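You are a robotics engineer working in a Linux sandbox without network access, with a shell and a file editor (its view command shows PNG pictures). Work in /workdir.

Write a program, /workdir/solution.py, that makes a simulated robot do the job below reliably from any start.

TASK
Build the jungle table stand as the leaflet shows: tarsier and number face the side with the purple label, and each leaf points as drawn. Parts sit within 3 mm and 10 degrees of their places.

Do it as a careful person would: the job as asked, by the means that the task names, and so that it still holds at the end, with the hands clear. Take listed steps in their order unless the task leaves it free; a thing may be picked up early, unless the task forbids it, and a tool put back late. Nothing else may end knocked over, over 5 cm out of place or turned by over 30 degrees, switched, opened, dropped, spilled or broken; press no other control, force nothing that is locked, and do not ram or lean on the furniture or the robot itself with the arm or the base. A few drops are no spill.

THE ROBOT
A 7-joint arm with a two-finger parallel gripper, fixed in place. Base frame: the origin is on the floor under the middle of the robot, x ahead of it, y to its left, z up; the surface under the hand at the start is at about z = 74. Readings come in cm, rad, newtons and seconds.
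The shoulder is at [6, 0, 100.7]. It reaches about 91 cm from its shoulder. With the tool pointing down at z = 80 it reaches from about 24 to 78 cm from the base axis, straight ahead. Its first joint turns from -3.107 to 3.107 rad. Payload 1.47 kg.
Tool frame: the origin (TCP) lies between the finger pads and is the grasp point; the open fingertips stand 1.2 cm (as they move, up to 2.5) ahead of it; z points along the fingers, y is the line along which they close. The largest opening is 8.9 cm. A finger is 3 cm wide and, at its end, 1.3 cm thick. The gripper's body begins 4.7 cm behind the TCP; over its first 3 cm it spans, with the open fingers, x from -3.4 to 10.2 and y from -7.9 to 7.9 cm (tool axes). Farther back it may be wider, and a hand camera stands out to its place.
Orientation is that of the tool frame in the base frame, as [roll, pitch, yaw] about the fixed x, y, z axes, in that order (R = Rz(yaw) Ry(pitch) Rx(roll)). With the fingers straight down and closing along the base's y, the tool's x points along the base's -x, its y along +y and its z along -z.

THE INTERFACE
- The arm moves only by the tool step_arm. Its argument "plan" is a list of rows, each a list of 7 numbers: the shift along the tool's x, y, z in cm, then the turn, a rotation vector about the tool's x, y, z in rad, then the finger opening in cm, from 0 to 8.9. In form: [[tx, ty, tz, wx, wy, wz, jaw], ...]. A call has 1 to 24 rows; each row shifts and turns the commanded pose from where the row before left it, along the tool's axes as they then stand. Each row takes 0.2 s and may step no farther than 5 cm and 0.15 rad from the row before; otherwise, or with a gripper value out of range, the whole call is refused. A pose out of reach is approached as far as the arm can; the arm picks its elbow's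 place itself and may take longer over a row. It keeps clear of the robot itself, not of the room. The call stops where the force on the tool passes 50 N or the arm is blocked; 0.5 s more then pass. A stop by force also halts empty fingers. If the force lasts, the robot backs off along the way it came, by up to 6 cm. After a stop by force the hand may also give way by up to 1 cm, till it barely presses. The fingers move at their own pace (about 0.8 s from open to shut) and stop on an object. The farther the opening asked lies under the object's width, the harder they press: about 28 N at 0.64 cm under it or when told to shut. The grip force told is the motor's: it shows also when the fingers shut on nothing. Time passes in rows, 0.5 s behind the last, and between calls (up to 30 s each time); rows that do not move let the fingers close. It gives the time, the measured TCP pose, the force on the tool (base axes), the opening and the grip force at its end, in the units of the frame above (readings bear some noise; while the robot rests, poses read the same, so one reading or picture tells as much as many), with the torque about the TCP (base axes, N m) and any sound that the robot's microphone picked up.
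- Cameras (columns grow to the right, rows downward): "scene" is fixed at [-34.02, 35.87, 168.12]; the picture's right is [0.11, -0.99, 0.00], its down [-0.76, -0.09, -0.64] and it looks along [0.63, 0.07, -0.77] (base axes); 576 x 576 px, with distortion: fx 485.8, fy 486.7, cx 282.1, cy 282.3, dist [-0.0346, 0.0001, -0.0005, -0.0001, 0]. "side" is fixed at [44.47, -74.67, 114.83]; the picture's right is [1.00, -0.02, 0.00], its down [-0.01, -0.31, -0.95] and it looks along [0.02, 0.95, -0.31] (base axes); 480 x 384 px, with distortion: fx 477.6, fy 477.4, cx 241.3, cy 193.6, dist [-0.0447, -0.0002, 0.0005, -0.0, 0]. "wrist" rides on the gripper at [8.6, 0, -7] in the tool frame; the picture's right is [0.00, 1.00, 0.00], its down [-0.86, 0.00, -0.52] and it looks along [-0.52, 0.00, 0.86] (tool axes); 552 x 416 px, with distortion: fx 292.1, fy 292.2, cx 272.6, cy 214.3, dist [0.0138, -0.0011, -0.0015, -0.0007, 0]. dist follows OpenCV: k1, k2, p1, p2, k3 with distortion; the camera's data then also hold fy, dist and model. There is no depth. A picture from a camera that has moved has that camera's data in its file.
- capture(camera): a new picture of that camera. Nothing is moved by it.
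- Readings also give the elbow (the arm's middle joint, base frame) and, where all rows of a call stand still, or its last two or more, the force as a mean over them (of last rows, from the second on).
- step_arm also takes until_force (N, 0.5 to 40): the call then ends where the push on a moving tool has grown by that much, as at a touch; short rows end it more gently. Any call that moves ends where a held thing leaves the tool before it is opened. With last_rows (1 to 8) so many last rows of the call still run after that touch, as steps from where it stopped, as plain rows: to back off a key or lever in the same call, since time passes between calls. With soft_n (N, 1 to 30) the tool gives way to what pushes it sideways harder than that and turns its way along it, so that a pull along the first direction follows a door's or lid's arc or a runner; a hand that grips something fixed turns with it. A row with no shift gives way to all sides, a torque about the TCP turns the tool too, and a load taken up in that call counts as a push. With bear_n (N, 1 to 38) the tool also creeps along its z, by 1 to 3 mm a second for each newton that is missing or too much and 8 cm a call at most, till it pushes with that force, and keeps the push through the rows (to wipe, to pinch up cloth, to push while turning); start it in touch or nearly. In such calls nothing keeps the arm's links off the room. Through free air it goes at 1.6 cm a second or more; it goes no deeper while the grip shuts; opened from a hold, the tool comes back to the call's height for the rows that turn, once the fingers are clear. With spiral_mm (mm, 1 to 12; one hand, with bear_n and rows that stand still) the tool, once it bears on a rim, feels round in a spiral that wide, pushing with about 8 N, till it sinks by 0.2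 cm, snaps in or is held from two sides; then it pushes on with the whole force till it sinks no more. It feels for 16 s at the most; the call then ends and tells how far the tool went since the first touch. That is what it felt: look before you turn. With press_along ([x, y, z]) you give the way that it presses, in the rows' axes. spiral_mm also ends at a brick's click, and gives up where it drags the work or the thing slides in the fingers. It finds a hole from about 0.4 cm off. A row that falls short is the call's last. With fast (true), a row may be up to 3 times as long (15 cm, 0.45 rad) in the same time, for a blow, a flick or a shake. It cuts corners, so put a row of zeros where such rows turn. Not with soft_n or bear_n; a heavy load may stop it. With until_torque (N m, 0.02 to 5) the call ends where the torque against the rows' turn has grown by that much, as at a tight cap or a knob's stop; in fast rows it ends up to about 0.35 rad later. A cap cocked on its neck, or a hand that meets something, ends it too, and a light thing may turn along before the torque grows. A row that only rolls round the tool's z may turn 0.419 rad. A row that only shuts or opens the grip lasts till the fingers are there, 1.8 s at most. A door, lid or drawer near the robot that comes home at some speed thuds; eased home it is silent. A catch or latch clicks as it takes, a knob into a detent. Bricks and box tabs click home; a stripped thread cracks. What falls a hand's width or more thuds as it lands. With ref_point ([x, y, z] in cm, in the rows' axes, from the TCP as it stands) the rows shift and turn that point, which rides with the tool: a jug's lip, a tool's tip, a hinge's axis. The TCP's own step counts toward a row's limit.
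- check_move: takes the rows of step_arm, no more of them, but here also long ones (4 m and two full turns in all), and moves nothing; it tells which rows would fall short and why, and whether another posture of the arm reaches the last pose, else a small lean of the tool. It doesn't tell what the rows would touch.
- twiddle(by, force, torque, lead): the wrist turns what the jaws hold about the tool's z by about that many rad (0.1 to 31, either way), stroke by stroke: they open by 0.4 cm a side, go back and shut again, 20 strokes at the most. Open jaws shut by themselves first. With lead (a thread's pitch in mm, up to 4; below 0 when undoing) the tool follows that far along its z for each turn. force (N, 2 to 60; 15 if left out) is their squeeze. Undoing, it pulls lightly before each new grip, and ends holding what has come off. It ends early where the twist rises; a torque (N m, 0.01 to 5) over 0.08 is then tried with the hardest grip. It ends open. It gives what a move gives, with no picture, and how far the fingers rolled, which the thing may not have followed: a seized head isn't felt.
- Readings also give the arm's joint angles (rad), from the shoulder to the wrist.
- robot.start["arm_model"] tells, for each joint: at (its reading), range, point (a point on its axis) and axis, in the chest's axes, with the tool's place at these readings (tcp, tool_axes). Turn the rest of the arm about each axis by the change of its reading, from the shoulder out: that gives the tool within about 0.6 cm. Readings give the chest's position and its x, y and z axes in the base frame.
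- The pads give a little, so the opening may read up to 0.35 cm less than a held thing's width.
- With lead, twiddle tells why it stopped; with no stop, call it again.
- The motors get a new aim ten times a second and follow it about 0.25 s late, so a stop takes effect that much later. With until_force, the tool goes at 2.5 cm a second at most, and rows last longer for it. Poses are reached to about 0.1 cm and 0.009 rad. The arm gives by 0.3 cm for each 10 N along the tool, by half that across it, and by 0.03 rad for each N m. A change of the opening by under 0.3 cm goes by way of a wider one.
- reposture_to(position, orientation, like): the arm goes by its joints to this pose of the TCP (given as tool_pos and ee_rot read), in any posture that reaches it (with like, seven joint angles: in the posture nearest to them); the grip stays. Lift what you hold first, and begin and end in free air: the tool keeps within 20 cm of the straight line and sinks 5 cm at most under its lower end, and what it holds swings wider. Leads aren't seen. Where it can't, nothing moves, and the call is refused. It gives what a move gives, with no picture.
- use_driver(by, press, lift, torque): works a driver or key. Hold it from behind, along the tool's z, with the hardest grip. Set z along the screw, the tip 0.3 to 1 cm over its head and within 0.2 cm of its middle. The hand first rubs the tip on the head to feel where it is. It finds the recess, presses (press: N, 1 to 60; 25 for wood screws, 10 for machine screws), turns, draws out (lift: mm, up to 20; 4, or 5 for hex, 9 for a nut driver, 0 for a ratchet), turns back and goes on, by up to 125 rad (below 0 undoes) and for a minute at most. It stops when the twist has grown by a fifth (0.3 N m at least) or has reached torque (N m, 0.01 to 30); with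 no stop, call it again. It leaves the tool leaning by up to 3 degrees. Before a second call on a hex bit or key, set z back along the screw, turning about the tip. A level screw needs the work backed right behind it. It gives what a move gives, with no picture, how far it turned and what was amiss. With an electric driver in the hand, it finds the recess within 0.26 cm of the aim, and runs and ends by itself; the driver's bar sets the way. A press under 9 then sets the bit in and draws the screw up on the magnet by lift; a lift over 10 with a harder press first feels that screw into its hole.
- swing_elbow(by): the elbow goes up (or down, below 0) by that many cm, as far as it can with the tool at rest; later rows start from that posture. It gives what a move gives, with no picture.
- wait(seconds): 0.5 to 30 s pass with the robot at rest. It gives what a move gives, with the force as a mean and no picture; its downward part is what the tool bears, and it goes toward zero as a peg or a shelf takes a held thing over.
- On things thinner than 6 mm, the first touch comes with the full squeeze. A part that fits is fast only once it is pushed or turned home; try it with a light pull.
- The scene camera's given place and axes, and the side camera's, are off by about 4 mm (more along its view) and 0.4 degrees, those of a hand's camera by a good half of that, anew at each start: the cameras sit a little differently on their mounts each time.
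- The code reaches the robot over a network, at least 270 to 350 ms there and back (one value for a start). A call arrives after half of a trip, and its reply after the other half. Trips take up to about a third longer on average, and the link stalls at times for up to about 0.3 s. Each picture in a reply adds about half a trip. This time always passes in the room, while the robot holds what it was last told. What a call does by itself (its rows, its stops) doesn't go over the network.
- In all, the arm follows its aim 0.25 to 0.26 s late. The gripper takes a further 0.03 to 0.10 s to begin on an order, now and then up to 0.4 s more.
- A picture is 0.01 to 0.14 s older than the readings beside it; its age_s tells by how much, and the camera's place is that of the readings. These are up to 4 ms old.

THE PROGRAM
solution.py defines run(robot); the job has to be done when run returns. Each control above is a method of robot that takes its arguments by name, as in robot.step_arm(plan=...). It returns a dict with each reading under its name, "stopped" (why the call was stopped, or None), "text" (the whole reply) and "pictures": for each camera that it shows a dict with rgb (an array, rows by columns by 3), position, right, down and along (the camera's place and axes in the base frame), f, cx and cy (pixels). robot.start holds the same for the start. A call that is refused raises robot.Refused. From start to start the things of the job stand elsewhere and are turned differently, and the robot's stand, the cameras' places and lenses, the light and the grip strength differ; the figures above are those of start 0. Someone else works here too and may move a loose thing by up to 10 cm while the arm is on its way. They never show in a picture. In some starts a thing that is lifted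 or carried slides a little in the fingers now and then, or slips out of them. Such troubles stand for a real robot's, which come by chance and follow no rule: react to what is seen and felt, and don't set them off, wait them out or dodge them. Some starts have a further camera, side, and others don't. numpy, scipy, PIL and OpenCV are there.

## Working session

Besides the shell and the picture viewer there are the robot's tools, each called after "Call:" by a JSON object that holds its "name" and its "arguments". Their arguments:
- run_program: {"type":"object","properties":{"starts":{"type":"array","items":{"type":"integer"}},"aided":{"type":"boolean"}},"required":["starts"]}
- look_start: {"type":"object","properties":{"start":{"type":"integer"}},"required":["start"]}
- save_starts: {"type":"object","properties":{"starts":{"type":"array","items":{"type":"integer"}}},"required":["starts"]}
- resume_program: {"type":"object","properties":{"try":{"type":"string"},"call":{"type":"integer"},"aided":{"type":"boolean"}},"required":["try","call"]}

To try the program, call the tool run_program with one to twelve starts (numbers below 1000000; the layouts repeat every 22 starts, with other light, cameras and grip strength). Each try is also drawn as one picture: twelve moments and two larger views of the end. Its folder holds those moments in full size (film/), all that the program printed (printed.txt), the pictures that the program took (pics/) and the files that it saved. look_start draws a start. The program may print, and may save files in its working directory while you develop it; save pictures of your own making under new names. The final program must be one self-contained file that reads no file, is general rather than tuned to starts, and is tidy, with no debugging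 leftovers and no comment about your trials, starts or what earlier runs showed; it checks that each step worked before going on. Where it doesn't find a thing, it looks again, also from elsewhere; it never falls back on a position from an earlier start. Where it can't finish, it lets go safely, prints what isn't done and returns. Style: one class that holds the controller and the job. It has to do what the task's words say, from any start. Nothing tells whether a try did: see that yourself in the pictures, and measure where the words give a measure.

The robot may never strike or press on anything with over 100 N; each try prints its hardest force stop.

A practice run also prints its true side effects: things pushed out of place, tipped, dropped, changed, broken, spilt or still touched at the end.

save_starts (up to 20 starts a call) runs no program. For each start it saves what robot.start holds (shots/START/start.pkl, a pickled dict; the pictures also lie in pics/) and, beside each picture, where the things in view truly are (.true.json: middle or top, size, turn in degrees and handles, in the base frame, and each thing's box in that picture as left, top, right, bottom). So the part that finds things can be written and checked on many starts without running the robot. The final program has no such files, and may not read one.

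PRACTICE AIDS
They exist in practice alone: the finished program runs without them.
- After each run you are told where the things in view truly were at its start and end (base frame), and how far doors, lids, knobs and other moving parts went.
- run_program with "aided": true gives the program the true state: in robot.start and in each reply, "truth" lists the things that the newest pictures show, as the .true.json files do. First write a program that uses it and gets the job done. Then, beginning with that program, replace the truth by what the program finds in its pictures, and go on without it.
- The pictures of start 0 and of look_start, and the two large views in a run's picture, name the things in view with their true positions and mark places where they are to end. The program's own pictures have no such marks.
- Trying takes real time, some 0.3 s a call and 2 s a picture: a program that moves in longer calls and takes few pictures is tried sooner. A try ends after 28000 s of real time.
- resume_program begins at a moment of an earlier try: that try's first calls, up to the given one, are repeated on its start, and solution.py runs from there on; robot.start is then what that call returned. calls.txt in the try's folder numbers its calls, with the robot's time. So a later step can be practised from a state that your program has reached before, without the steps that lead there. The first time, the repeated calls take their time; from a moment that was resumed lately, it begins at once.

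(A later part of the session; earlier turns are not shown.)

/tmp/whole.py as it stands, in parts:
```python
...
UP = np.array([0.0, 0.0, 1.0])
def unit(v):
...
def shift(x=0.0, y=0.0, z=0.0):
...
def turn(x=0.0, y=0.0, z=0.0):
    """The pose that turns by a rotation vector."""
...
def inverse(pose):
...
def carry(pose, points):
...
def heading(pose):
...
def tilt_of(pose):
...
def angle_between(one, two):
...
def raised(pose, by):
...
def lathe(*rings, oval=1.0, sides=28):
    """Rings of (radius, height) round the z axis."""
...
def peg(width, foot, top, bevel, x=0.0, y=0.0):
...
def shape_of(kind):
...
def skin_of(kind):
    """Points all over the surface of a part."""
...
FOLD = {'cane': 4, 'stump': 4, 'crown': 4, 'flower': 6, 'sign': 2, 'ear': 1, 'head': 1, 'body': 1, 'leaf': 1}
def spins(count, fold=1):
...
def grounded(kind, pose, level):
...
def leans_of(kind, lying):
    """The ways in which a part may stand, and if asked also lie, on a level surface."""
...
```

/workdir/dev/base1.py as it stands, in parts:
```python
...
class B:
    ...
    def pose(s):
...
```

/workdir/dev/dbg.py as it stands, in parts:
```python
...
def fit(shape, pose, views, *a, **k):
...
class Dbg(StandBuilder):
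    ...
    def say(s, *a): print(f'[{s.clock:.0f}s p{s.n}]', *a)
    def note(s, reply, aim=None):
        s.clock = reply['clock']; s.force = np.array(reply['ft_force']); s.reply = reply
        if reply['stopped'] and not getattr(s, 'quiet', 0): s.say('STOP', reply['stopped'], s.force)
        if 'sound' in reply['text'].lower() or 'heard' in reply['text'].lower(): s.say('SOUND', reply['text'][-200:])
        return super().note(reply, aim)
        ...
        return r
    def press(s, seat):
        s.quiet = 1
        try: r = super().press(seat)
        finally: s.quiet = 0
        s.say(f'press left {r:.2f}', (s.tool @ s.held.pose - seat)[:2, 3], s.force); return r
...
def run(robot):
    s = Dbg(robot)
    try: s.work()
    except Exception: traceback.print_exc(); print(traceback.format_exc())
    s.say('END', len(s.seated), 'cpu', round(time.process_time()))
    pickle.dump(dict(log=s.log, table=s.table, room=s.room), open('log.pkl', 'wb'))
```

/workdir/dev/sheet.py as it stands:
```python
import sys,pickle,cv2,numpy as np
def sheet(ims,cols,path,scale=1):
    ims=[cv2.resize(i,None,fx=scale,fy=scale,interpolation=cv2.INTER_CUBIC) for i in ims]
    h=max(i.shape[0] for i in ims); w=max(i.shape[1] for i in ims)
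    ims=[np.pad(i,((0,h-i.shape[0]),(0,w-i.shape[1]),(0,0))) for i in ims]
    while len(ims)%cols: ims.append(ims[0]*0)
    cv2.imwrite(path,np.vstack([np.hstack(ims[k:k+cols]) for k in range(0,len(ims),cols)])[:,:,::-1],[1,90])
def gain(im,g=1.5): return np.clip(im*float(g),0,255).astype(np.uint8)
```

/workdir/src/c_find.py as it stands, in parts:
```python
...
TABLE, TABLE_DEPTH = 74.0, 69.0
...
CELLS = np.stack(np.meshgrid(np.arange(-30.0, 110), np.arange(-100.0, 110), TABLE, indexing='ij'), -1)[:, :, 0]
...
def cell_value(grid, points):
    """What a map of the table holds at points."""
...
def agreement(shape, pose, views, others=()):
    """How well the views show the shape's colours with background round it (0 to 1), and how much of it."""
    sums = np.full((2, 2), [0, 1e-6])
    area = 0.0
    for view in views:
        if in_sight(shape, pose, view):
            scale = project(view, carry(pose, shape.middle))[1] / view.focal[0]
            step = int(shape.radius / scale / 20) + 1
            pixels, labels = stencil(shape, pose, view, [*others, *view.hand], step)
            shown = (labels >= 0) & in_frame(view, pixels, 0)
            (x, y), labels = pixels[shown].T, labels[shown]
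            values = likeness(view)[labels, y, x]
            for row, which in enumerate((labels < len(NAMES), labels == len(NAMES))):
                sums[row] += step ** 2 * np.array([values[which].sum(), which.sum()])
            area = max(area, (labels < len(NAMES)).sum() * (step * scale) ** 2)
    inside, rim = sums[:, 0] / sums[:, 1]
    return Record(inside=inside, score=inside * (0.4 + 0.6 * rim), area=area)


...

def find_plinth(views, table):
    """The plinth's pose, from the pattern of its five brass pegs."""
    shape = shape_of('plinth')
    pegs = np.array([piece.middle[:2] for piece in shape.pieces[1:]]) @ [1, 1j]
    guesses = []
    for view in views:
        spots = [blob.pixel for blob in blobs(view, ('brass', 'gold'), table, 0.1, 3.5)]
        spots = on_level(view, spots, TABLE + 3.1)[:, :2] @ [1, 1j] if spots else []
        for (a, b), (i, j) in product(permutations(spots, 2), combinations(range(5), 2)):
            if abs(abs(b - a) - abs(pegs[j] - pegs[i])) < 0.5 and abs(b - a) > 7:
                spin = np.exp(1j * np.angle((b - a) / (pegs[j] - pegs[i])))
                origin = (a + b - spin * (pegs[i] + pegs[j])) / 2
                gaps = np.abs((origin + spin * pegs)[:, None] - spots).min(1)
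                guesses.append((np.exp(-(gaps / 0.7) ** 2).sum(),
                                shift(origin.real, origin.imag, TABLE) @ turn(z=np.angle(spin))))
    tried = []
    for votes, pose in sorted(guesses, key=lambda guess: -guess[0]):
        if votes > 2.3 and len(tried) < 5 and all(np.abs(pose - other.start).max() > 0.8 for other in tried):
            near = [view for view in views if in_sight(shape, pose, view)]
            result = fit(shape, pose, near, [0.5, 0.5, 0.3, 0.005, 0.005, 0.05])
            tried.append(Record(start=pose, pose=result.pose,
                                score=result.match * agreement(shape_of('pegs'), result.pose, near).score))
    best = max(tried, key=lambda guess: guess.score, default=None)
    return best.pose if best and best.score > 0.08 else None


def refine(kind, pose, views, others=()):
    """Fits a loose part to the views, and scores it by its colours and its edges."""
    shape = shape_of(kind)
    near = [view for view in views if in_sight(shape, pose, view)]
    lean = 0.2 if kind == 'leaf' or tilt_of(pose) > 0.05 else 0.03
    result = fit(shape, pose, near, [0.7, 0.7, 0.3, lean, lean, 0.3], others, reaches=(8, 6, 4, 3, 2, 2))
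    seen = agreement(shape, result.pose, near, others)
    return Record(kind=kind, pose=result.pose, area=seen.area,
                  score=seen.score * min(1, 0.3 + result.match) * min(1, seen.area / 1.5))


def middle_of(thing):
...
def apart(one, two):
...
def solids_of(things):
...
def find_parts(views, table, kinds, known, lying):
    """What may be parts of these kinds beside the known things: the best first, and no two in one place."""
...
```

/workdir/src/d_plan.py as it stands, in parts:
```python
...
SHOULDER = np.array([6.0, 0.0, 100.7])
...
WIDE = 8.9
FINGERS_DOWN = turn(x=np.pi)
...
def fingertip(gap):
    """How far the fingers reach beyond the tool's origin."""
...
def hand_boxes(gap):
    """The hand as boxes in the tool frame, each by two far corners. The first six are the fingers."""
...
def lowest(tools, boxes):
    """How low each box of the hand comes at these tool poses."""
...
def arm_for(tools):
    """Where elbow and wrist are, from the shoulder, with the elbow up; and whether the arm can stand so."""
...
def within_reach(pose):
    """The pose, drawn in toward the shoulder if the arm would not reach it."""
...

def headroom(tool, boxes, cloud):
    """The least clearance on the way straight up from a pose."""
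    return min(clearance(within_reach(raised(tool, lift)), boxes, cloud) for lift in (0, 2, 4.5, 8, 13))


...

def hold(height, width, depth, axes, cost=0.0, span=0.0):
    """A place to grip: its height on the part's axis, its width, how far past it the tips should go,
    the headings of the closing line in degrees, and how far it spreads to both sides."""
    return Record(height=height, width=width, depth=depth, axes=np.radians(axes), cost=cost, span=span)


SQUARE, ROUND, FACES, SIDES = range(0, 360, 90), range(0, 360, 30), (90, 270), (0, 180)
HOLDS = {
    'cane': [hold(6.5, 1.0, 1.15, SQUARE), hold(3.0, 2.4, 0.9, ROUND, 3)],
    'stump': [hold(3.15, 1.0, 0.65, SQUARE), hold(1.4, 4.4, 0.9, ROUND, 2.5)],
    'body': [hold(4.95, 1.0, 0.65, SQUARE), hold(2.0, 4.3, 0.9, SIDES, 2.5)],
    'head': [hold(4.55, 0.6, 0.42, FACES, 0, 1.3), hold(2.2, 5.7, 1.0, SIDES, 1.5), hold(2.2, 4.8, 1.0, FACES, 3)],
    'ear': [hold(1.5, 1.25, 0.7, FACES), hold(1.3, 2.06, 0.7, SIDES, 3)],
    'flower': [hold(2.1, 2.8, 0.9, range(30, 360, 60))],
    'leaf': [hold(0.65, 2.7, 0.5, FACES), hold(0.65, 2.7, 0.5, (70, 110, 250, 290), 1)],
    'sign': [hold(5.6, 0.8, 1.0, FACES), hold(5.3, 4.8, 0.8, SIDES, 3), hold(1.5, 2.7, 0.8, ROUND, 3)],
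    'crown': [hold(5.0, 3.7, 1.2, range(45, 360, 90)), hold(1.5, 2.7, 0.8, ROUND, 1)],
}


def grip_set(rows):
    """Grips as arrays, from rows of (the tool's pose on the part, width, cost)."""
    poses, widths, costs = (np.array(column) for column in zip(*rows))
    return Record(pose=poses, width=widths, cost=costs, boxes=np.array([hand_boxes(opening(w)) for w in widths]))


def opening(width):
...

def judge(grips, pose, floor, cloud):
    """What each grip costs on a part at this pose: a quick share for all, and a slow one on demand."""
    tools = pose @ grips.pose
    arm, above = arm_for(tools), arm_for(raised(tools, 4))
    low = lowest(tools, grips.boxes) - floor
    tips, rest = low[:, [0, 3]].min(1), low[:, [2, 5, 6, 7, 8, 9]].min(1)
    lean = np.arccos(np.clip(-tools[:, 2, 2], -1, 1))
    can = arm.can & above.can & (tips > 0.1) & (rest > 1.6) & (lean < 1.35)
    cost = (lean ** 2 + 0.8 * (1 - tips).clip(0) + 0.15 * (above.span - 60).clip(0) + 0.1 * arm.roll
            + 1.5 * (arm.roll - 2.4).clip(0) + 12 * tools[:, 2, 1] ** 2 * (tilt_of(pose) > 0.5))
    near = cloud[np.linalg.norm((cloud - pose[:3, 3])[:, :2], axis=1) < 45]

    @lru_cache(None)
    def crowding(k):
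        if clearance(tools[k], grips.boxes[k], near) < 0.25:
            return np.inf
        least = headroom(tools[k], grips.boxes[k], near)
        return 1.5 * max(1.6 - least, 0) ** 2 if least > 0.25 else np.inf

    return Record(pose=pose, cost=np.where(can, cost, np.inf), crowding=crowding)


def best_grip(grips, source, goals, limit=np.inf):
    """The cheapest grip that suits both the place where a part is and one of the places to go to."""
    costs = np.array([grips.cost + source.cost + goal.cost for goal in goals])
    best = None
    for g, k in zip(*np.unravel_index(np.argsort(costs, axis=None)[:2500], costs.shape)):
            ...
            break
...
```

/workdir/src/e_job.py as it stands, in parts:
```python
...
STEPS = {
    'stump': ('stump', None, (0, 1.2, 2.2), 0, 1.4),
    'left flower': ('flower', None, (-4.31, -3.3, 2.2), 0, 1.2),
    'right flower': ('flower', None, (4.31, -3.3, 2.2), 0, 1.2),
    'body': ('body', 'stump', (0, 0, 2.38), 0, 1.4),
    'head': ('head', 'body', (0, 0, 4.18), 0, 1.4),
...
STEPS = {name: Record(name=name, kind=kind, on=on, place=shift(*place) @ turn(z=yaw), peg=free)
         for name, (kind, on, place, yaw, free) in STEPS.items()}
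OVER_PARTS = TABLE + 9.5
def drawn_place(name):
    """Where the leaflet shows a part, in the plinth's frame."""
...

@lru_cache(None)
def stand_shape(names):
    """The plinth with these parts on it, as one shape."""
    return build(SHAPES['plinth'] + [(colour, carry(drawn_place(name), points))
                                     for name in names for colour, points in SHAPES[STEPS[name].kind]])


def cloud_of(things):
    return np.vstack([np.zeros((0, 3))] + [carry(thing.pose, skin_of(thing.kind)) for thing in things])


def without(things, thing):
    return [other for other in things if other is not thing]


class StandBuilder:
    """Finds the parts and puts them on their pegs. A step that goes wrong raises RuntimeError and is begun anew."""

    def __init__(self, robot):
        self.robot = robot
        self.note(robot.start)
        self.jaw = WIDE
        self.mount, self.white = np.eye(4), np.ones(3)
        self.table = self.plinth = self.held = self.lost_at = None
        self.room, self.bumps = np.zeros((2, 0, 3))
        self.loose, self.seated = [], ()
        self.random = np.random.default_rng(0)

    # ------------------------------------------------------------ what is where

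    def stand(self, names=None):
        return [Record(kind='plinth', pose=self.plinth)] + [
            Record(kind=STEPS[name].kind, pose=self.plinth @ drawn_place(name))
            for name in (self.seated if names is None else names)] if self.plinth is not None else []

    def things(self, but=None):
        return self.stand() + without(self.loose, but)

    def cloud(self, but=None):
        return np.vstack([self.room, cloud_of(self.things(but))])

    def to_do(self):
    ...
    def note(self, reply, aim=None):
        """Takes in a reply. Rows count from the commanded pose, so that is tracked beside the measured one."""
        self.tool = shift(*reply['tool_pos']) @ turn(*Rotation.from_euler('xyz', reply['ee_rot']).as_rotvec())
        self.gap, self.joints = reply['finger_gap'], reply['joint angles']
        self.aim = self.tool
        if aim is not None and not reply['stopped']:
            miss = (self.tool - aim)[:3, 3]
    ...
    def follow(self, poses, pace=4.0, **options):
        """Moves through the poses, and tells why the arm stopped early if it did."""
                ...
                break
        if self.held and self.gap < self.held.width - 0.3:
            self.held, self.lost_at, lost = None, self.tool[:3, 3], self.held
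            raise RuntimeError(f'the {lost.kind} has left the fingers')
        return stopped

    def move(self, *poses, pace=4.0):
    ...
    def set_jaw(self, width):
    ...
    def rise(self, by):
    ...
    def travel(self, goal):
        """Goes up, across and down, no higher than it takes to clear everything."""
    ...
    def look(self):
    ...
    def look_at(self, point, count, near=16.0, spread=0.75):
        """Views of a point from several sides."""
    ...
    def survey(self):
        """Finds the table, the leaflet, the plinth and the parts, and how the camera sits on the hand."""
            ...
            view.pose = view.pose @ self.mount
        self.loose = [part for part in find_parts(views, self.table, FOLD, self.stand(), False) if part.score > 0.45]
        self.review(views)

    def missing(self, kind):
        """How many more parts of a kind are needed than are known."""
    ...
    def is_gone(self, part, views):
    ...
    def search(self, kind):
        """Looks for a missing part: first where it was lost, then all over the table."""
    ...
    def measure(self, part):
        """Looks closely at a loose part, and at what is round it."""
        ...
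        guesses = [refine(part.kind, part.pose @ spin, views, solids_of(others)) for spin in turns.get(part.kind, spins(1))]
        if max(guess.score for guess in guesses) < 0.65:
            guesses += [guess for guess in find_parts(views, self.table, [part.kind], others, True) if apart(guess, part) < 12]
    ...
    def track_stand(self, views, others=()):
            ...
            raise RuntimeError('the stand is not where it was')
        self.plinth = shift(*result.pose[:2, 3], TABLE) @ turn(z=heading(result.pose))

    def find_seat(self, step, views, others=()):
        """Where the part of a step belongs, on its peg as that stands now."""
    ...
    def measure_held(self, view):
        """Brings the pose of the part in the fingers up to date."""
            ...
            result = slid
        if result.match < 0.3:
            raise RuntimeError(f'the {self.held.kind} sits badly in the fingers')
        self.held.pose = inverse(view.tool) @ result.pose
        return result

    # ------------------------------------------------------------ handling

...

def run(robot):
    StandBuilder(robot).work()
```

```bash
cd /workdir && python3 - <<'EOF'
def load(q):
    global s,p; p=q; s=open(p).read()
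def save(): open(p,'w').write(s)
def rep(a,b):
    global s
    assert s.count(a)>=1,a
    s=s.replace(a,b)
def between(a,b,new):
    global s
    i=s.index(a); j=s.index(b,i) if b else len(s); s=s[:i]+new+s[j:]
load('src/b_vis.py')
save()
load('src/c_find.py')
rep("return best.pose if best and best.score > 0.08 else None","return levelled(best.pose) if best and best.score > 0.08 else None")
rep("def find_plinth(views, table):",'''def levelled(pose):
    return shift(*pose[:2, 3], TABLE) @ turn(z=heading(pose))


def find_plinth(views, table):''')
rep("score=inside * (0.4 + 0.6 * rim), area=area)","score=inside * (0.6 + 0.4 * rim), area=area)")
rep("min(1, 0.3 + result.match) * min(1, seen.area / 1.5))","min(1, 0.2 + 1.3 * result.match) * min(1, seen.area / 1.5))")
save()
load('src/d_plan.py')
between("def hold(height","def grip_set",'''def hold(height, width, depth, axes, cost=0.0, span=0.0):
    """A place to grip: its height on the part's axis, its width, how far past it the tips should go,
    the headings of the closing line in degrees, and how far it spreads to both sides."""
    return Record(height=height, width=width, depth=depth, axes=np.radians(axes), cost=cost, span=span)


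# The places where the fingers square a part up as they close.
SQUARE, FACES, SIDES = range(0, 360, 90), (90, 270), (0, 180)
HOLDS = {
    'cane': [hold(6.5, 1.0, 1.15, SQUARE)],
    'stump': [hold(3.15, 1.0, 0.65, SQUARE)],
    'body': [hold(4.95, 1.0, 0.65, SQUARE)],
    'head': [hold(4.55, 0.6, 0.42, FACES, 0, 1.3), hold(2.2, 5.7, 1.0, SIDES, 3)],
    'ear': [hold(1.5, 1.25, 0.7, FACES)],
    'flower': [hold(2.1, 2.8, 0.9, range(30, 360, 60))],
    'leaf': [hold(0.65, 2.7, 0.5, FACES), hold(0.65, 2.7, 0.5, (70, 110, 250, 290), 1)],
    'sign': [hold(5.6, 0.8, 1.0, FACES), hold(5.3, 4.8, 0.8, SIDES, 3)],
    'crown': [hold(5.0, 3.7, 1.2, range(45, 360, 90))],
}


''')
between("@lru_cache(None)\ndef grips_of","def judge",'''@lru_cache(None)
def fine_rows(kind):
    """The grips on a standing part's holds in which the fingers touch it nowhere else."""
    rows = []
    for place in HOLDS[kind]:
        for axis, pitch in product(place.axes, np.radians(range(-70, 71, 10))):
            frame = shift(z=place.height) @ turn(z=axis + np.pi / 2) @ FINGERS_DOWN @ turn(y=pitch)
            x, y, z = carry(inverse(frame), skin_of(kind)).T
            for aside in (0.0,) if place.span else (0.0, -0.55, 0.55, -1.1, 1.1):
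                in_the_way = (np.abs(y) > place.width / 2 + 0.08) & (np.abs(x - aside) < 1.7)
                deepest = min(place.depth, z[in_the_way].min(initial=9) - 0.12, z.min() + 6.5)
                for depth in np.arange(deepest, 0.2 + place.span * abs(np.sin(pitch)), -0.25):
                    cost = place.cost + 0.6 * abs(aside) + 2 * (1 - depth / place.depth) + 1.5 * abs(pitch)
                    rows.append((frame @ shift(aside, 0, depth - fingertip(place.width)), place.width, cost))
    return rows


def rough_rows(part):
    """Grips on a part, however it lies, between two of its places that face each other on a level line."""
    skin, middle = carry(part.pose, skin_of(part.kind)), middle_of(part)
    lead = part.pose[:2, 2 if tilt_of(part.pose) > 0.7 else 0]
    rows = []
    for way in np.arctan2(lead[1], lead[0]) + np.radians(range(0, 180, 15)):
        level = shift(*middle) @ turn(z=way) @ FINGERS_DOWN
        x, y, z = carry(inverse(level), skin).T
        thick = np.where(np.hypot(x - x[:, None], z - z[:, None]) < 0.4, np.abs(y - y[:, None]), 0).max(1)
        for pitch in np.radians(range(-70, 71, 10)):
            frame = level @ turn(y=pitch)
            x, y, z = carry(inverse(frame), skin).T
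            aside, tip = (grid.reshape(-1, 1) for grid in np.meshgrid(
                np.arange(x.min() - 1, x.max() + 1, 0.5), np.arange(z.min() + 0.5, min(z.max() + 1.5, z.min() + 6.5), 0.5)))
            covered = [(np.abs(x - lift * np.sin(pitch) - aside) < 1.8) & (z + lift * np.cos(pitch) < tip + 0.2)
                       for lift in (0, 1.5, 3, 5)]
            low, high = np.where(covered[0], y, 9).min(1), np.where(covered[0], y, -9).max(1)
            width, centre = high - low, (high + low) / 2
            swept = np.where(np.any(covered, 0), np.abs(y - centre[:, None]), 0).max(1)
            firm = np.minimum(1.55 - np.abs(x - aside), tip - z).clip(max=1.2) - 0.15 * np.hypot(x, z)
            firm = np.where(thick > width[:, None] - 0.17, firm, -9).max(1)
            good = np.flatnonzero((firm > 0.15) & (width > 0.7) & (width < 7.5) & (swept < width / 2 + 0.3))
            for k, flip in product(good, spins(2)):
                grip = frame @ shift(aside[k, 0], centre[k], tip[k, 0] - fingertip(width[k])) @ flip
                rows.append((inverse(part.pose) @ grip, width[k], 3.4 - 2 * firm[k] + 0.1 * width[k]))
    return rows


''')
rep("""            + 1.5 * (arm.roll - 2.4).clip(0) + 12 * tools[:, 2, 1] ** 2 * (tilt_of(pose) > 0.5))""","""            + 1.5 * (arm.roll - 2.4).clip(0))""")
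rep('''def best_grip(grips, source, goals, limit=np.inf):''','''ANYWHERE = Record(pose=None, cost=0, crowding=lambda k: 0)


def best_grip(grips, source, goals, limit=np.inf):''')
rep('''def headroom(tool, boxes, cloud):''','''def headroom(tool, boxes, cloud):''')
save()

load('src/e_job.py')
rep("""        self.robot = robot
        self.note(robot.start)
        self.jaw = WIDE
""","""        self.robot = robot
        self.jaw = WIDE
        self.note(robot.start)
""")
rep("""        self.gap, self.joints = reply['finger_gap'], reply['joint angles']
""","""        self.gap, self.joints = reply['finger_gap'], reply['joint angles']
        self.load = np.array([reply['ft_force'], reply['wrist_torque']])
""")
between("        if self.held and self.gap < self.held.width - 0.3:","        return stopped",'''        if self.held and (self.gap < 0.25 or 'left the tool' in (stopped or '')):
            self.held, self.lost_at, lost = None, self.tool[:3, 3], self.held
            raise RuntimeError(f'the {lost.kind} has left the fingers')
''')
rep("self.plinth = shift(*result.pose[:2, 3], TABLE) @ turn(z=heading(result.pose))","self.plinth = levelled(result.pose)")
rep("""        self.loose = [part for part in find_parts(views, self.table, FOLD, self.stand(), False) if part.score > 0.45]
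""","""        self.loose = [part for part in find_parts(views, self.table, FOLD, self.stand(), False) if part.score > 0.5]
""")
rep("if max(guess.score for guess in guesses) < 0.65:","if max(guess.score for guess in guesses) < 0.62:")
between("    # ------------------------------------------------------------ handling","",'''    # ------------------------------------------------------------ choosing grips

    def at_source(self, part, grips, cloud):
        floor = max(carry(part.pose, shape_of(part.kind).corners)[:, 2].min(), TABLE)
        return judge(grips, part.pose, floor, np.vstack([cloud, self.bumps]))

    def at_seat(self, step, grips, cloud):
        """How the grips suit a part's seat. Those that hide the part from the camera cost more."""
        seat = self.plinth @ drawn_place(step.name)
        goals = [judge(grips, seat @ spin, TABLE + 2.2, cloud) for spin in spins(FOLD[step.kind])]
        for goal in goals:
            goal.cost += 4 * (grips.pose[:, 2, 0] - 0.17).clip(0)
        return goals

    def at_spots(self, part, grips, cloud, tilt):
        """How they suit some free places on the bare table, well within reach, with the part raised to a tilt."""
        shape = shape_of(part.kind)
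        margin = cv2.distanceTransform(np.uint8(self.table.bare & self.table.top), cv2.DIST_L2, 3)
        spots = CELLS[margin > max(shape.radius, 3)]
        taken = np.vstack([cloud, cloud_of(self.stand(STEPS))])
        free = cKDTree(taken[:, :2]).query(spots[:, :2])[0] - shape.radius
        off = np.abs(np.linalg.norm((spots - SHOULDER)[:, :2], axis=1) - 48)
        worth = (free.clip(max=8) - 0.4 * (off - 8).clip(0) - 0.03 * np.linalg.norm(spots - part.pose[:3, 3], axis=1)
                 + 0.3 * cell_value(margin, spots).clip(max=9) + self.random.uniform(0, 0.5, len(spots)))
        chosen = []
        for spot in spots[free > 1.5][np.argsort(-worth[free > 1.5])]:
            if len(chosen) < 2 and all(np.linalg.norm(spot - other) > 10 for other in chosen):
                chosen.append(spot)
        lean = turn(*unit(np.cross(part.pose[:3, 2], UP)) * (tilt_of(part.pose) - tilt)) @ part.pose
        rests = [grounded(part.kind, spin @ lean, 0) for spin in spins(12)]
        return [judge(grips, shift(*spot - carry(rest, shape.middle) * [1, 1, 0]) @ rest, TABLE, cloud)
                for spot in chosen for rest in rests]

    def in_the_way(self, grip, pose, but):
        """The loose part that comes nearest to the hand in a grip."""
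        boxes = hand_boxes(opening(grip.width))
        return min(without(self.loose, but), key=lambda part: headroom(pose @ grip.pose, boxes, cloud_of([part])))

    def parts_for(self, kind):
        """The loose parts that are to be used, in their order: those near the stand go first."""
        parts = sorted((part for part in self.loose if part.kind == kind), key=lambda part: -part.score)
        return sorted(parts[:len(parts) + min(self.missing(kind), 0)],
                      key=lambda part: np.linalg.norm((part.pose - self.plinth)[:2, 3]))

    def hemmed_in(self):
        """A part that the growing stand would make hard to get at."""
        for kind in FOLD:
            steps = [step.name for step in self.to_do() if step.kind == kind]
            for part, name in zip(self.parts_for(kind), steps):
                names = list(STEPS)[:list(STEPS).index(name)]
                cloud = cloud_of(self.stand(names))
                if len(names) > len(self.seated) + 1 and np.linalg.norm((cloud - middle_of(part))[:, :2], axis=1).min() < 10:
                    grips = grip_set(fine_rows(kind))
                    now, then = (best_grip(grips, self.at_source(part, grips, things), [ANYWHERE])
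                                 for things in (cloud_of(self.stand()), cloud))
                    if now and (then is None or then.cost > now.cost + 2.5):
                        return part
        return None

    # ------------------------------------------------------------ handling

    def feel_bump(self):
        """Presses lightly on what has stopped the fingers, and notes where the force says it is."""
        self.follow([self.aim] * 3)
        free = self.load
        self.follow([raised(self.aim, -0.45)] * 4)
        force, torque = self.load - free
        if force[2] > 2.5:
            spot = np.cross(force, 100 * torque) / (force @ force)
            level = lowest(self.tool, self.boxes()).min() - self.tool[2, 3]
            spot += self.tool[:3, 3] + force * (level - spot[2]) / force[2]
            self.bumps = np.vstack([self.bumps, spot + lathe((0.5, 0), (0.5, -0.5), sides=8)])

    def pick(self, part, grip):
        """Takes hold of a measured part and lifts it."""
        self.set_jaw(opening(grip.width))
        grasp = part.pose @ grip.pose
        self.travel(within_reach(raised(grasp, max(OVER_PARTS - lowest(grasp, self.boxes()).min(), 4.5))))
        view = self.look()
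        if any(self.is_gone(other, [view]) for other in self.loose if apart(other, part) < 12):
            self.lost_at = middle_of(part)
            self.review([view])
            raise RuntimeError('something has been moved')
        part.pose = fit(shape_of(part.kind), part.pose, [*part.views, view], [0.2, 0.2, 0.2, 0.02, 0.02, 0.05],
                        solids_of(self.things(part)), reaches=(3, 2, 2)).pose
        grasp = part.pose @ grip.pose
        self.follow([within_reach(raised(grasp, 4)), raised(grasp, 1), grasp], pace=1.0, until_force=5)
        if np.linalg.norm((self.tool - grasp)[:3, 3]) > 0.4:
            self.feel_bump()
            raise RuntimeError(f'the fingers met something beside the {part.kind}')
        self.set_jaw(0.0)
        if not 0.6 * grip.width < self.gap < 1.1 * grip.width + 0.15:
            self.set_jaw(opening(grip.width))
            raise RuntimeError(f'the fingers did not close on the {part.kind} as they should')
        slip = (inverse(grasp) @ self.tool)[:3, 3] * [1, 0, 1]
        self.held = Record(kind=part.kind, pose=shift(*-slip) @ inverse(grip.pose), width=grip.width, source=part.pose)
        self.loose, self.bumps = without(self.loose, part), np.zeros((0, 3))
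        self.rise(4)

    def let_go(self):
        held, self.held = self.held, None
        self.set_jaw(opening(held.width))
        self.rise(6.5)

    def holding_at(self, pose, height=0.0):
        """The tool pose that puts the held part at, or above, a pose."""
        return raised(pose, height) @ inverse(self.held.pose)

    def set_down(self, pose):
        """Puts the held part on a free place of the table."""
        self.travel(within_reach(self.holding_at(pose, OVER_PARTS - TABLE)))
        planned = self.holding_at(pose)
        self.measure_held(self.look())
        tool = self.holding_at(pose)
        if lowest(tool, self.boxes()[:-1]).min() < TABLE + 0.1 or not arm_for(tool).can:
            tool = planned
        self.move(within_reach(raised(tool, 5)), raised(tool, 1.5), pace=2.0)
        self.follow([raised(tool, -1)], pace=0.25, until_force=3)
        part = Record(kind=self.held.kind, pose=self.tool @ self.held.pose, score=0.9)
        self.let_go()
        self.loose.append(part)
        return part

    def put_away(self):
        """Frees the hand of the part that it holds."""
        part = Record(kind=self.held.kind, pose=self.tool @ self.held.pose)
        grips = grip_set([(inverse(self.held.pose), self.held.width, 0.0)])
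        goals = self.at_spots(part, grips, self.cloud(), 0)
        grip = best_grip(grips, ANYWHERE, goals) if goals else None
        self.set_down(grip.goal if grip else self.held.source)

    def move_aside(self, part, depth=0):
        """Brings a measured part to a free place, as nearly upright as it can; or first a part that is in the way."""
        tilt, cloud = tilt_of(part.pose), self.cloud(part)
        grips = grip_set(rough_rows(part) + fine_rows(part.kind) * (tilt < 0.7))
        source = self.at_source(part, grips, cloud)
        for less in (0, 0.7, 1.1, np.pi) if part.kind == 'leaf' else (0, np.pi / 2, np.pi):
            goals = self.at_spots(part, grips, cloud, min(less, tilt))
            grip = best_grip(grips, source, goals) if goals else None
            if grip:
                self.pick(part, grip)
                self.set_down(grip.goal).moved = tilt < 0.7
                return
        grip = best_grip(grips, self.at_source(part, grips, np.vstack([self.room, cloud_of(self.stand())])), [ANYWHERE])
        if grip is None or depth > 1 or len(self.loose) < 2:
            self.bumps = np.zeros((0, 3))
            raise RuntimeError(f'the {part.kind} cannot be gripped where it is')
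        self.move_aside(self.measure(self.in_the_way(grip, part.pose, part)), depth + 1)

    def press(self, seat):
        """Lowers the held part onto its peg as long as it gives, and tells how far above its seat it ends."""
        heights = [np.inf]
        goal = self.holding_at(seat, -0.5)
        while len(heights) < 3 or heights[-2] - heights[-1] > 0.12:
            self.follow([goal], pace=0.4, until_force=6)
            heights.append((self.tool @ self.held.pose - seat)[2, 3])
            if heights[-1] < 0.3:
                break
            goal = raised(self.aim, -heights[-1] - 0.5)
        return heights[-1]

    def insert(self, step, seat):
        """Carries the held part to its peg, pushes it home and lets go."""
        hover = step.peg + 3
        self.travel(within_reach(self.holding_at(seat, max(hover, OVER_PARTS - seat[2, 3]))))
        for attempt in range(5):
            self.move(within_reach(self.holding_at(seat, hover)), pace=2.0)
            view = self.look()
            held = self.measure_held(view)
            if held.match < 0.25:
                raise RuntimeError(f'the {step.kind} sits badly in the fingers')
            found = self.find_seat(step, [view], [(shape_of(step.kind), held.pose)])
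            seat = min((found @ spin for spin in spins(FOLD[step.kind])), key=lambda pose: angle_between(pose, seat))
            aside = shift(*self.random.normal(0, 0.025 * attempt, 2))
            self.move(self.holding_at(aside @ seat, step.peg + 1.2), self.holding_at(aside @ seat, step.peg + 0.4), pace=1.0)
            if self.press(aside @ seat) < 0.3:
                return self.let_go()
        raise RuntimeError(f'the {step.name} does not go onto its peg')

    def check(self, step, views):
        """How the part of a step sits on its peg."""
        shape, rest = shape_of(step.kind), without(self.seated, step.name)
        seat, others = self.plinth @ drawn_place(step.name), solids_of(self.stand(rest))
        result = fit(shape, seat, views, [0.06, 0.06, 0.5, 0.02, 0.02, 0.08], others)
        seen = agreement(shape, result.pose, views, others)
        off = inverse(seat) @ result.pose
        result.there = seen.inside > 0.5 and result.match > 0.3
        result.home = result.there and off[2, 3] < 0.3 and abs(heading(off)) < 0.17
        return result

    # ------------------------------------------------------------ the steps

    def do_step(self, step):
        """Fetches a part and seats it, or moves a part to where that can be done."""
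        if self.missing(step.kind) > 0:
            self.search(step.kind)
        early = self.hemmed_in()
        if early:
            return self.move_aside(self.measure(early))
        part = self.measure(self.parts_for(step.kind)[0])
        grips, cloud = grip_set(fine_rows(part.kind)), self.cloud(part)
        seats = self.at_seat(step, grips, cloud)
        ideal = best_grip(grips, ANYWHERE, self.at_seat(step, grips, np.vstack([self.room, cloud_of(self.stand())])))
        if ideal is None:
            raise RuntimeError('the hand has no room at the peg')
        if best_grip(grips, ANYWHERE, seats, ideal.cost + 2) is None:
            return self.move_aside(self.measure(self.in_the_way(ideal, ideal.goal, part)))
        limit = np.inf if getattr(part, 'moved', False) else ideal.cost + 2.8
        grip = best_grip(grips, self.at_source(part, grips, cloud), seats, limit) if tilt_of(part.pose) < 0.7 else None
        if grip is None:
            return self.move_aside(part)
        self.pick(part, grip)
        self.insert(step, grip.goal)
        result = self.check(step, [self.look()])
        if not result.home:
            result = self.check(step, self.look_at(carry(result.pose, shape_of(step.kind).middle), 2))
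        if not result.there:
            self.lost_at = result.pose[:3, 3]
            raise RuntimeError(f'the {step.name} did not stay on its peg')
        self.seated += (step.name,)

    def work(self):
        self.survey()
        for step in STEPS.values():
            troubled = False
            for _ in range(8):
                try:
                    if troubled:
                        self.rise(5)
                    if self.held:
                        self.put_away()
                    troubled = False
                    self.do_step(step)
                except RuntimeError as trouble:
                    print(f'{step.name}: {trouble}')
                    troubled = True
                if step.name in self.seated:
                    break
            else:
                break
        self.rise(8)


def run(robot):
    StandBuilder(robot).work()
''')
rep("""        if result.match < 0.3:
            raise RuntimeError(f'the {self.held.kind} sits badly in the fingers')
        self.held.pose = inverse(view.tool) @ result.pose
""","""        if result.match > 0.25:
            self.held.pose = inverse(view.tool) @ result.pose
""")
save()
load('dev/dbg.py')
rep("def run(robot):\n    s = Dbg(robot)","""class Timed:
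    Refused = None
    def __init__(s, r): s.r = r; s.start = r.start; s.t = {}
    def __getattr__(s, n):
        f = getattr(s.r, n)
        def g(**k):
            t = time.time(); r = f(**k); s.t[n] = s.t.get(n, 0) + time.time() - t; return r
        return g
def run(robot):
    t0 = time.time(); robot = Timed(robot)
    s = Dbg(robot)""")
rep("'cpu', round(time.process_time()))","'cpu', round(time.process_time()), 'wall', round(time.time() - t0), {k: round(v) for k, v in robot.t.items()})")
rep("""s.say('STOP', reply['stopped'], s.force)""","""s.say('STOP', reply['stopped'][:70], s.force, reply['tool_pos'])""")
rep("""    def press(s, seat):""","""    def feel_bump(s):
        super().feel_bump(); s.say('bump', s.load.ravel(), carry(inverse(s.tool), s.bumps[-8:].mean(0)) if len(s.bumps) else None)
    def move_aside(s, part, depth=0):
        s.say('aside', part.kind, depth); return super().move_aside(part, depth)
    def review(s, views):
        old = list(s.loose); super().review(views)
        for tag, a, b in (('gone', old, s.loose), ('new', s.loose, old)):
            for p in a:
                if all(p is not q for q in b): s.say(tag, p.kind, f'{p.score:.2f}', p.pose[:3, 3], f'tilt {np.degrees(tilt_of(p.pose)):.0f}')
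    def press(s, seat):""")
save()
EOF
cd dev && cat > t12.py <<'EOF'
from lib import *
np.set_printoptions(precision=2,suppress=True)
class R: start=dict(tool_pos=[45,0,100],ee_rot=[np.pi,0,0],finger_gap=8.9,ft_force=[0,0,0],wrist_torque=[0,0,0],stopped=None,**{'joint angles':[0]*7})
rng=np.random.default_rng(1)
for k in (sys.argv[1:] or HOLDS):
    out=[]; t=time.time()
    for lean in leans_of(k,True):
        part=Record(kind=k,pose=grounded(k,shift(52,10)@turn(z=rng.uniform(0,6.3))@lean,TABLE))
        rows=rough_rows(part); tilt=tilt_of(part.pose)
        if not rows: out.append(f'{np.degrees(tilt):.0f}:none'); continue
        g=grip_set(rows); src=judge(g,part.pose,TABLE,np.zeros((0,3))); res='X'
        for less in (0,0.7,1.1,np.pi) if k=='leaf' else (0,np.pi/2,np.pi):
            ln=turn(*unit(np.cross(part.pose[:3,2],UP))*(tilt-min(less,tilt)))@part.pose
            goals=[judge(g,shift(*[50,-10,TABLE]-carry(r,shape_of(k).middle)*[1,1,0])@r,TABLE,np.zeros((0,3))) for r in [grounded(k,sp@ln,0) for sp in spins(12)]]
            b=best_grip(g,src,goals)
            if b: res=f'{np.degrees(min(less,tilt)):.0f}(w{b.width:.1f} c{b.cost:.1f} L{180-np.degrees(tilt_of(part.pose@b.pose)):.0f})'; break
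        out.append(f'{np.degrees(tilt):.0f}>{res}n{len(rows)}')
    print(k,round((time.time()-t)/len(out),1),'s:',' '.join(out),flush=True)
EOF
OMP_NUM_THREADS=1 python3 t12.py
```

```text
cane 4.8 s: 0>0(w2.7 c1.6 L0)n26368 90>0(w2.7 c3.9 L30)n3658 90>0(w2.7 c3.8 L60)n3630 180>0(w2.7 c1.7 L0)n27790
stump 5.3 s: 0>0(w4.3 c1.5 L0)n26174 96>0(w4.3 c4.4 L30)n10640 96>0(w4.3 c4.4 L30)n11118 140>90(w4.6 c2.4 L30)n10642 136>90(w4.6 c2.4 L20)n9326 180>0(w4.6 c1.9 L0)n26944
body 4.2 s: 0>0(w4.6 c1.6 L0)n7034 104>0(w4.6 c5.8 L30)n6838 104>0(w4.2 c5.8 L70)n6986 82>0(w4.0 c3.3 L70)n10560 122>90(w5.0 c3.2 L20)n2812 122>90(w5.1 c3.1 L20)n3148 126>90(w4.0 c1.9 L20)n4732 92>0(w4.4 c4.2 L30)n9798 92>0(w4.4 c4.1 L30)n10076 143>90(w4.0 c2.3 L20)n11608 180>0(w4.6 c1.6 L0)n7182
head 7.5 s: 0>0(w5.5 c1.6 L0)n23606 63>0(w5.6 c2.5 L20)n13894 85>0(w5.6 c3.2 L30)n18686 47>0(w5.6 c2.1 L20)n21920 69>0(w5.6 c2.5 L30)n15062 104>0(w5.6 c4.8 L30)n16146 43>0(w5.4 c2.0 L20)n21648 43>0(w5.4 c2.0 L20)n21670 41>0(w4.9 c1.9 L20)n21818 41>0(w4.9 c1.9 L20)n21878 66>0(w5.2 c2.6 L40)n15850 66>0(w5.2 c2.4 L40)n15722 152>90(w5.6 c2.3 L30)n22212 84>0(w5.1 c2.9 L30)n15296 84>0(w5.1 c3.0 L30)n15132 96>0(w4.9 c3.5 L70)n16100 96>0(w4.9 c3.5 L70)n16422 152>90(w5.6 c2.5 L30)n23190 130>90(w5.5 c1.9 L20)n20474 130>90(w5.5 c2.0 L20)n20320
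ear 2.4 s: 0>0(w1.3 c1.5 L0)n9540 90>0(w2.1 c6.1 L30)n14194 90>90(w2.1 c2.9 L0)n14118 99>0(w1.3 c5.4 L30)n5636 99>0(w1.3 c5.3 L30)n5896 130>90(w1.3 c2.7 L40)n4032 130>90(w1.3 c2.8 L30)n4032
flower 2.5 s: 0>0(w2.7 c1.7 L0)n12964 180>0(w1.9 c1.6 L0)n12380 79>0(w3.0 c4.1 L20)n6614
leaf 2.4 s: 0>0(w3.8 c2.2 L0)n4864 21>0(w3.7 c3.9 L0)n5148 170>63(w3.7 c5.8 L30)n5830 90>63(w1.3 c3.0 L0)n1202 90>63(w1.2 c2.9 L0)n1190 90>0(w3.7 c3.9 L40)n1676
sign 4.0 s: 0>0(w0.8 c1.5 L0)n8126 101>0(w4.8 c5.0 L60)n5560 92>0(w2.8 c5.9 L60)n976 78>0(w0.8 c2.7 L30)n3834 175>90(w2.7 c2.9 L30)n18030
crown 3.8 s: 0>0(w3.7 c2.0 L0)n7532 84>0(w3.7 c3.4 L30)n3214 79>0(w4.9 c3.6 L30)n3990 180>0(w2.7 c1.4 L0)n22034 148>90(w2.7 c2.3 L40)n3414
```

```bash
cd /workdir && cat > dev/ed.py <<'EOF'
s=p=None
def load(q):
    global s,p; p='/workdir/'+q; s=open(p).read()
def save(): open(p,'w').write(s)
def rep(a,b):
    global s
    assert s.count(a)>=1,a
    s=s.replace(a,b); save()
def between(a,b,new):
    global s
    i=s.index(a); j=s.index(b,i) if b else len(s); s=s[:i]+new+s[j:]; save()
EOF
cd dev && python3 - <<'EOF'
from ed import *
load('src/d_plan.py')
rep("""    rows = []
    for way in np.arctan2""","""    pace, rows = shape_of(part.kind).radius / 6, []
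    for way in np.arctan2""")
rep("""                np.arange(x.min() - 1, x.max() + 1, 0.5), np.arange(z.min() + 0.5, min(z.max() + 1.5, z.min() + 6.5), 0.5)))
""","""                np.arange(x.min() - 1, x.max() + 1, pace), np.arange(z.min() + 0.5, z.min() + 6.5, min(pace, 0.4))))
            clear = tip * np.cos(pitch) - aside * np.sin(pitch) + 1.55 * abs(np.sin(pitch)) < middle[2] - skin[:, 2].min()
            aside, tip = aside[clear, None], tip[clear, None]
""")
between("    costs = np.array([grips.cost + source.cost","",'''    costs = np.array([grips.cost + source.cost + goal.cost for goal in goals] or [grips.cost + np.inf]).T
    best = None
    for k in np.argsort(costs.min(1))[:4000]:
        if costs[k].min() >= limit:
            break
        for g in np.argsort(costs[k])[:8]:
            cost = costs[k, g] + source.crowding(k)
            if cost < limit and cost + goals[g].crowding(k) < limit:
                limit = cost + goals[g].crowding(k)
                best = Record(pose=grips.pose[k], width=grips.width[k], cost=limit, goal=goals[g].pose)
    return best
''')
load('src/e_job.py')
rep("""        for less in (0, 0.7, 1.1, np.pi) if part.kind == 'leaf' else (0, np.pi / 2, np.pi):
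            goals = self.at_spots(part, grips, cloud, min(less, tilt))
            grip = best_grip(grips, source, goals) if goals else None
""","""        for less in np.unique(np.minimum((0, 0.7, 1.1, 4) if part.kind == 'leaf' else (0, np.pi / 2, 4), tilt)):
            grip = best_grip(grips, source, self.at_spots(part, grips, cloud, less))
""")
rep("""        goals = self.at_spots(part, grips, self.cloud(), 0)
        grip = best_grip(grips, ANYWHERE, goals) if goals else None
""","""        grip = best_grip(grips, ANYWHERE, self.at_spots(part, grips, self.cloud(), 0))
""")
EOF
cat > t14.py <<'EOF'
from lib import *
for k in (sys.argv[1:] or HOLDS):
  t=time.time()
  for lean in [l for l in leans_of(k,True) if .7<tilt_of(l)<(3.1 if k=='leaf' else 1.9)][:5]:
    out=[]
    lean=turn(z=-np.arctan2(lean[1,2],lean[0,2]))@lean
    for yaw in range(0,181,45):
        part=Record(kind=k,pose=grounded(k,shift(54,0)@turn(z=np.radians(yaw))@lean,TABLE))
        rows=rough_rows(part); tilt=tilt_of(part.pose)
        g=grip_set(rows); src=judge(g,part.pose,TABLE,np.zeros((0,3))); res='X'
        for less in (0,0.7,1.1) if k=='leaf' else (0,):
            ln=turn(*unit(np.cross(part.pose[:3,2],UP))*(tilt-min(less,tilt)))@part.pose
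            goals=[judge(g,shift(*[52,-10,TABLE]-carry(r,shape_of(k).middle)*[1,1,0])@r,TABLE,np.zeros((0,3))) for r in [grounded(k,sp@ln,0) for sp in spins(12)]]
            b=best_grip(g,src,goals)
            if b: res=f'{np.degrees(min(less,tilt)):.0f}(w{b.width:.1f} c{b.cost:.1f} L{180-np.degrees(tilt_of(part.pose@b.pose)):.0f})'; break
        out.append(res)
    print(k,f'{np.degrees(tilt):.0f}',len(rows),' '.join(out),flush=True)
  print(round(time.time()-t))
EOF
export OMP_NUM_THREADS=1; (python3 t14.py cane ear leaf flower > /tmp/a.txt 2>&1 & python3 t14.py stump sign crown body > /tmp/b.txt 2>&1; wait; cat /tmp/a.txt /tmp/b.txt)
```

```text
cane 90 1222 0(w2.7 c3.8 L30) 0(w2.7 c3.8 L30) 0(w2.7 c3.9 L30) 0(w2.7 c4.0 L30) 0(w2.7 c3.9 L50)
cane 90 1212 0(w2.7 c3.8 L30) 0(w2.7 c3.8 L30) 0(w2.7 c3.9 L30) 0(w2.7 c4.0 L30) 0(w2.7 c3.9 L50)
12
ear 90 7026 X 0(w1.4 c6.3 L60) 0(w1.4 c5.8 L60) 0(w1.4 c5.7 L60) 0(w1.4 c5.6 L60)
ear 90 6710 X 0(w1.4 c6.3 L60) 0(w1.4 c5.8 L60) 0(w1.4 c5.7 L60) 0(w1.4 c5.6 L60)
ear 99 3756 0(w1.3 c5.3 L30) 0(w1.3 c5.3 L30) 0(w1.3 c5.4 L30) 0(w1.3 c5.5 L30) 0(w1.3 c5.4 L70)
ear 99 3810 0(w1.3 c5.3 L30) 0(w1.3 c5.3 L30) 0(w1.3 c5.4 L30) 0(w1.3 c5.5 L30) 0(w1.3 c5.4 L70)
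22
leaf 170 662 63(w3.7 c5.5 L30) 63(w3.7 c5.6 L30) 63(w3.7 c5.6 L30) 63(w3.7 c5.7 L30) 63(w3.7 c5.6 L60)
leaf 90 350 63(w1.2 c3.0 L0) 63(w1.2 c2.9 L0) 63(w1.2 c2.9 L0) 63(w1.2 c2.9 L0) 63(w1.2 c3.0 L0)
leaf 90 330 63(w1.3 c3.0 L0) 63(w1.3 c2.9 L0) 63(w1.3 c2.9 L0) 63(w1.3 c2.9 L0) 63(w1.3 c3.0 L0)
leaf 90 1326 0(w3.7 c3.9 L30) 0(w3.7 c4.0 L30) 0(w3.7 c4.1 L30) 0(w3.7 c4.0 L60) 0(w3.7 c3.8 L60)
19
flower 79 3998 0(w3.0 c3.9 L10) 0(w3.0 c4.0 L10) 0(w3.0 c4.1 L10) 0(w3.0 c4.0 L60) 0(w3.0 c3.8 L60)
6
stump 96 7134 0(w4.3 c4.4 L30) 0(w4.3 c4.4 L30) 0(w4.3 c4.5 L30) 0(w4.3 c4.6 L30) 0(w4.3 c4.5 L70)
stump 96 7240 0(w4.3 c4.4 L30) 0(w4.3 c4.4 L30) 0(w4.3 c4.5 L30) 0(w4.3 c4.6 L30) 0(w4.3 c4.4 L70)
27
sign 101 1148 0(w4.8 c4.8 L30) 0(w4.8 c4.8 L30) 0(w4.8 c4.9 L30) 0(w4.8 c4.9 L30) 0(w4.8 c4.9 L60)
sign 92 332 X 0(w4.8 c5.8 L60) 0(w4.8 c5.8 L60) 0(w4.8 c5.6 L60) 0(w4.8 c5.8 L60)
sign 78 2112 0(w0.8 c2.7 L30) 0(w0.8 c2.7 L30) 0(w0.8 c2.8 L30) 0(w0.8 c2.8 L50) 0(w0.8 c2.6 L50)
19
crown 84 1242 0(w3.7 c3.3 L30) 0(w3.7 c3.3 L30) 0(w3.7 c3.5 L30) 0(w3.7 c3.5 L30) 0(w3.7 c3.3 L40)
crown 79 1768 0(w4.9 c3.6 L30) 0(w4.9 c3.5 L30) 0(w4.9 c3.6 L30) 0(w4.9 c3.7 L30) 0(w4.9 c3.5 L50)
15
body 104 2346 0(w4.6 c5.8 L30) 0(w4.6 c5.9 L30) 0(w4.2 c5.8 L70) 0(w4.2 c5.5 L70) 0(w4.2 c5.3 L70)
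body 104 2358 0(w4.4 c6.0 L30) 0(w4.4 c6.0 L30) 0(w4.2 c5.8 L70) 0(w4.2 c5.5 L70) 0(w4.2 c5.3 L70)
body 82 6664 0(w4.0 c3.4 L20) 0(w4.0 c3.5 L20) 0(w4.0 c3.6 L20) 0(w4.0 c3.6 L20) 0(w4.0 c3.8 L70)
body 92 6144 0(w4.4 c4.3 L30) 0(w4.4 c4.4 L30) 0(w4.6 c3.7 L60) 0(w4.6 c3.6 L60) 0(w4.6 c3.4 L60)
body 92 6306 0(w4.4 c3.9 L30) 0(w4.4 c3.9 L30) 0(w4.6 c3.7 L60) 0(w4.6 c3.6 L60) 0(w4.6 c3.4 L60)
55
```

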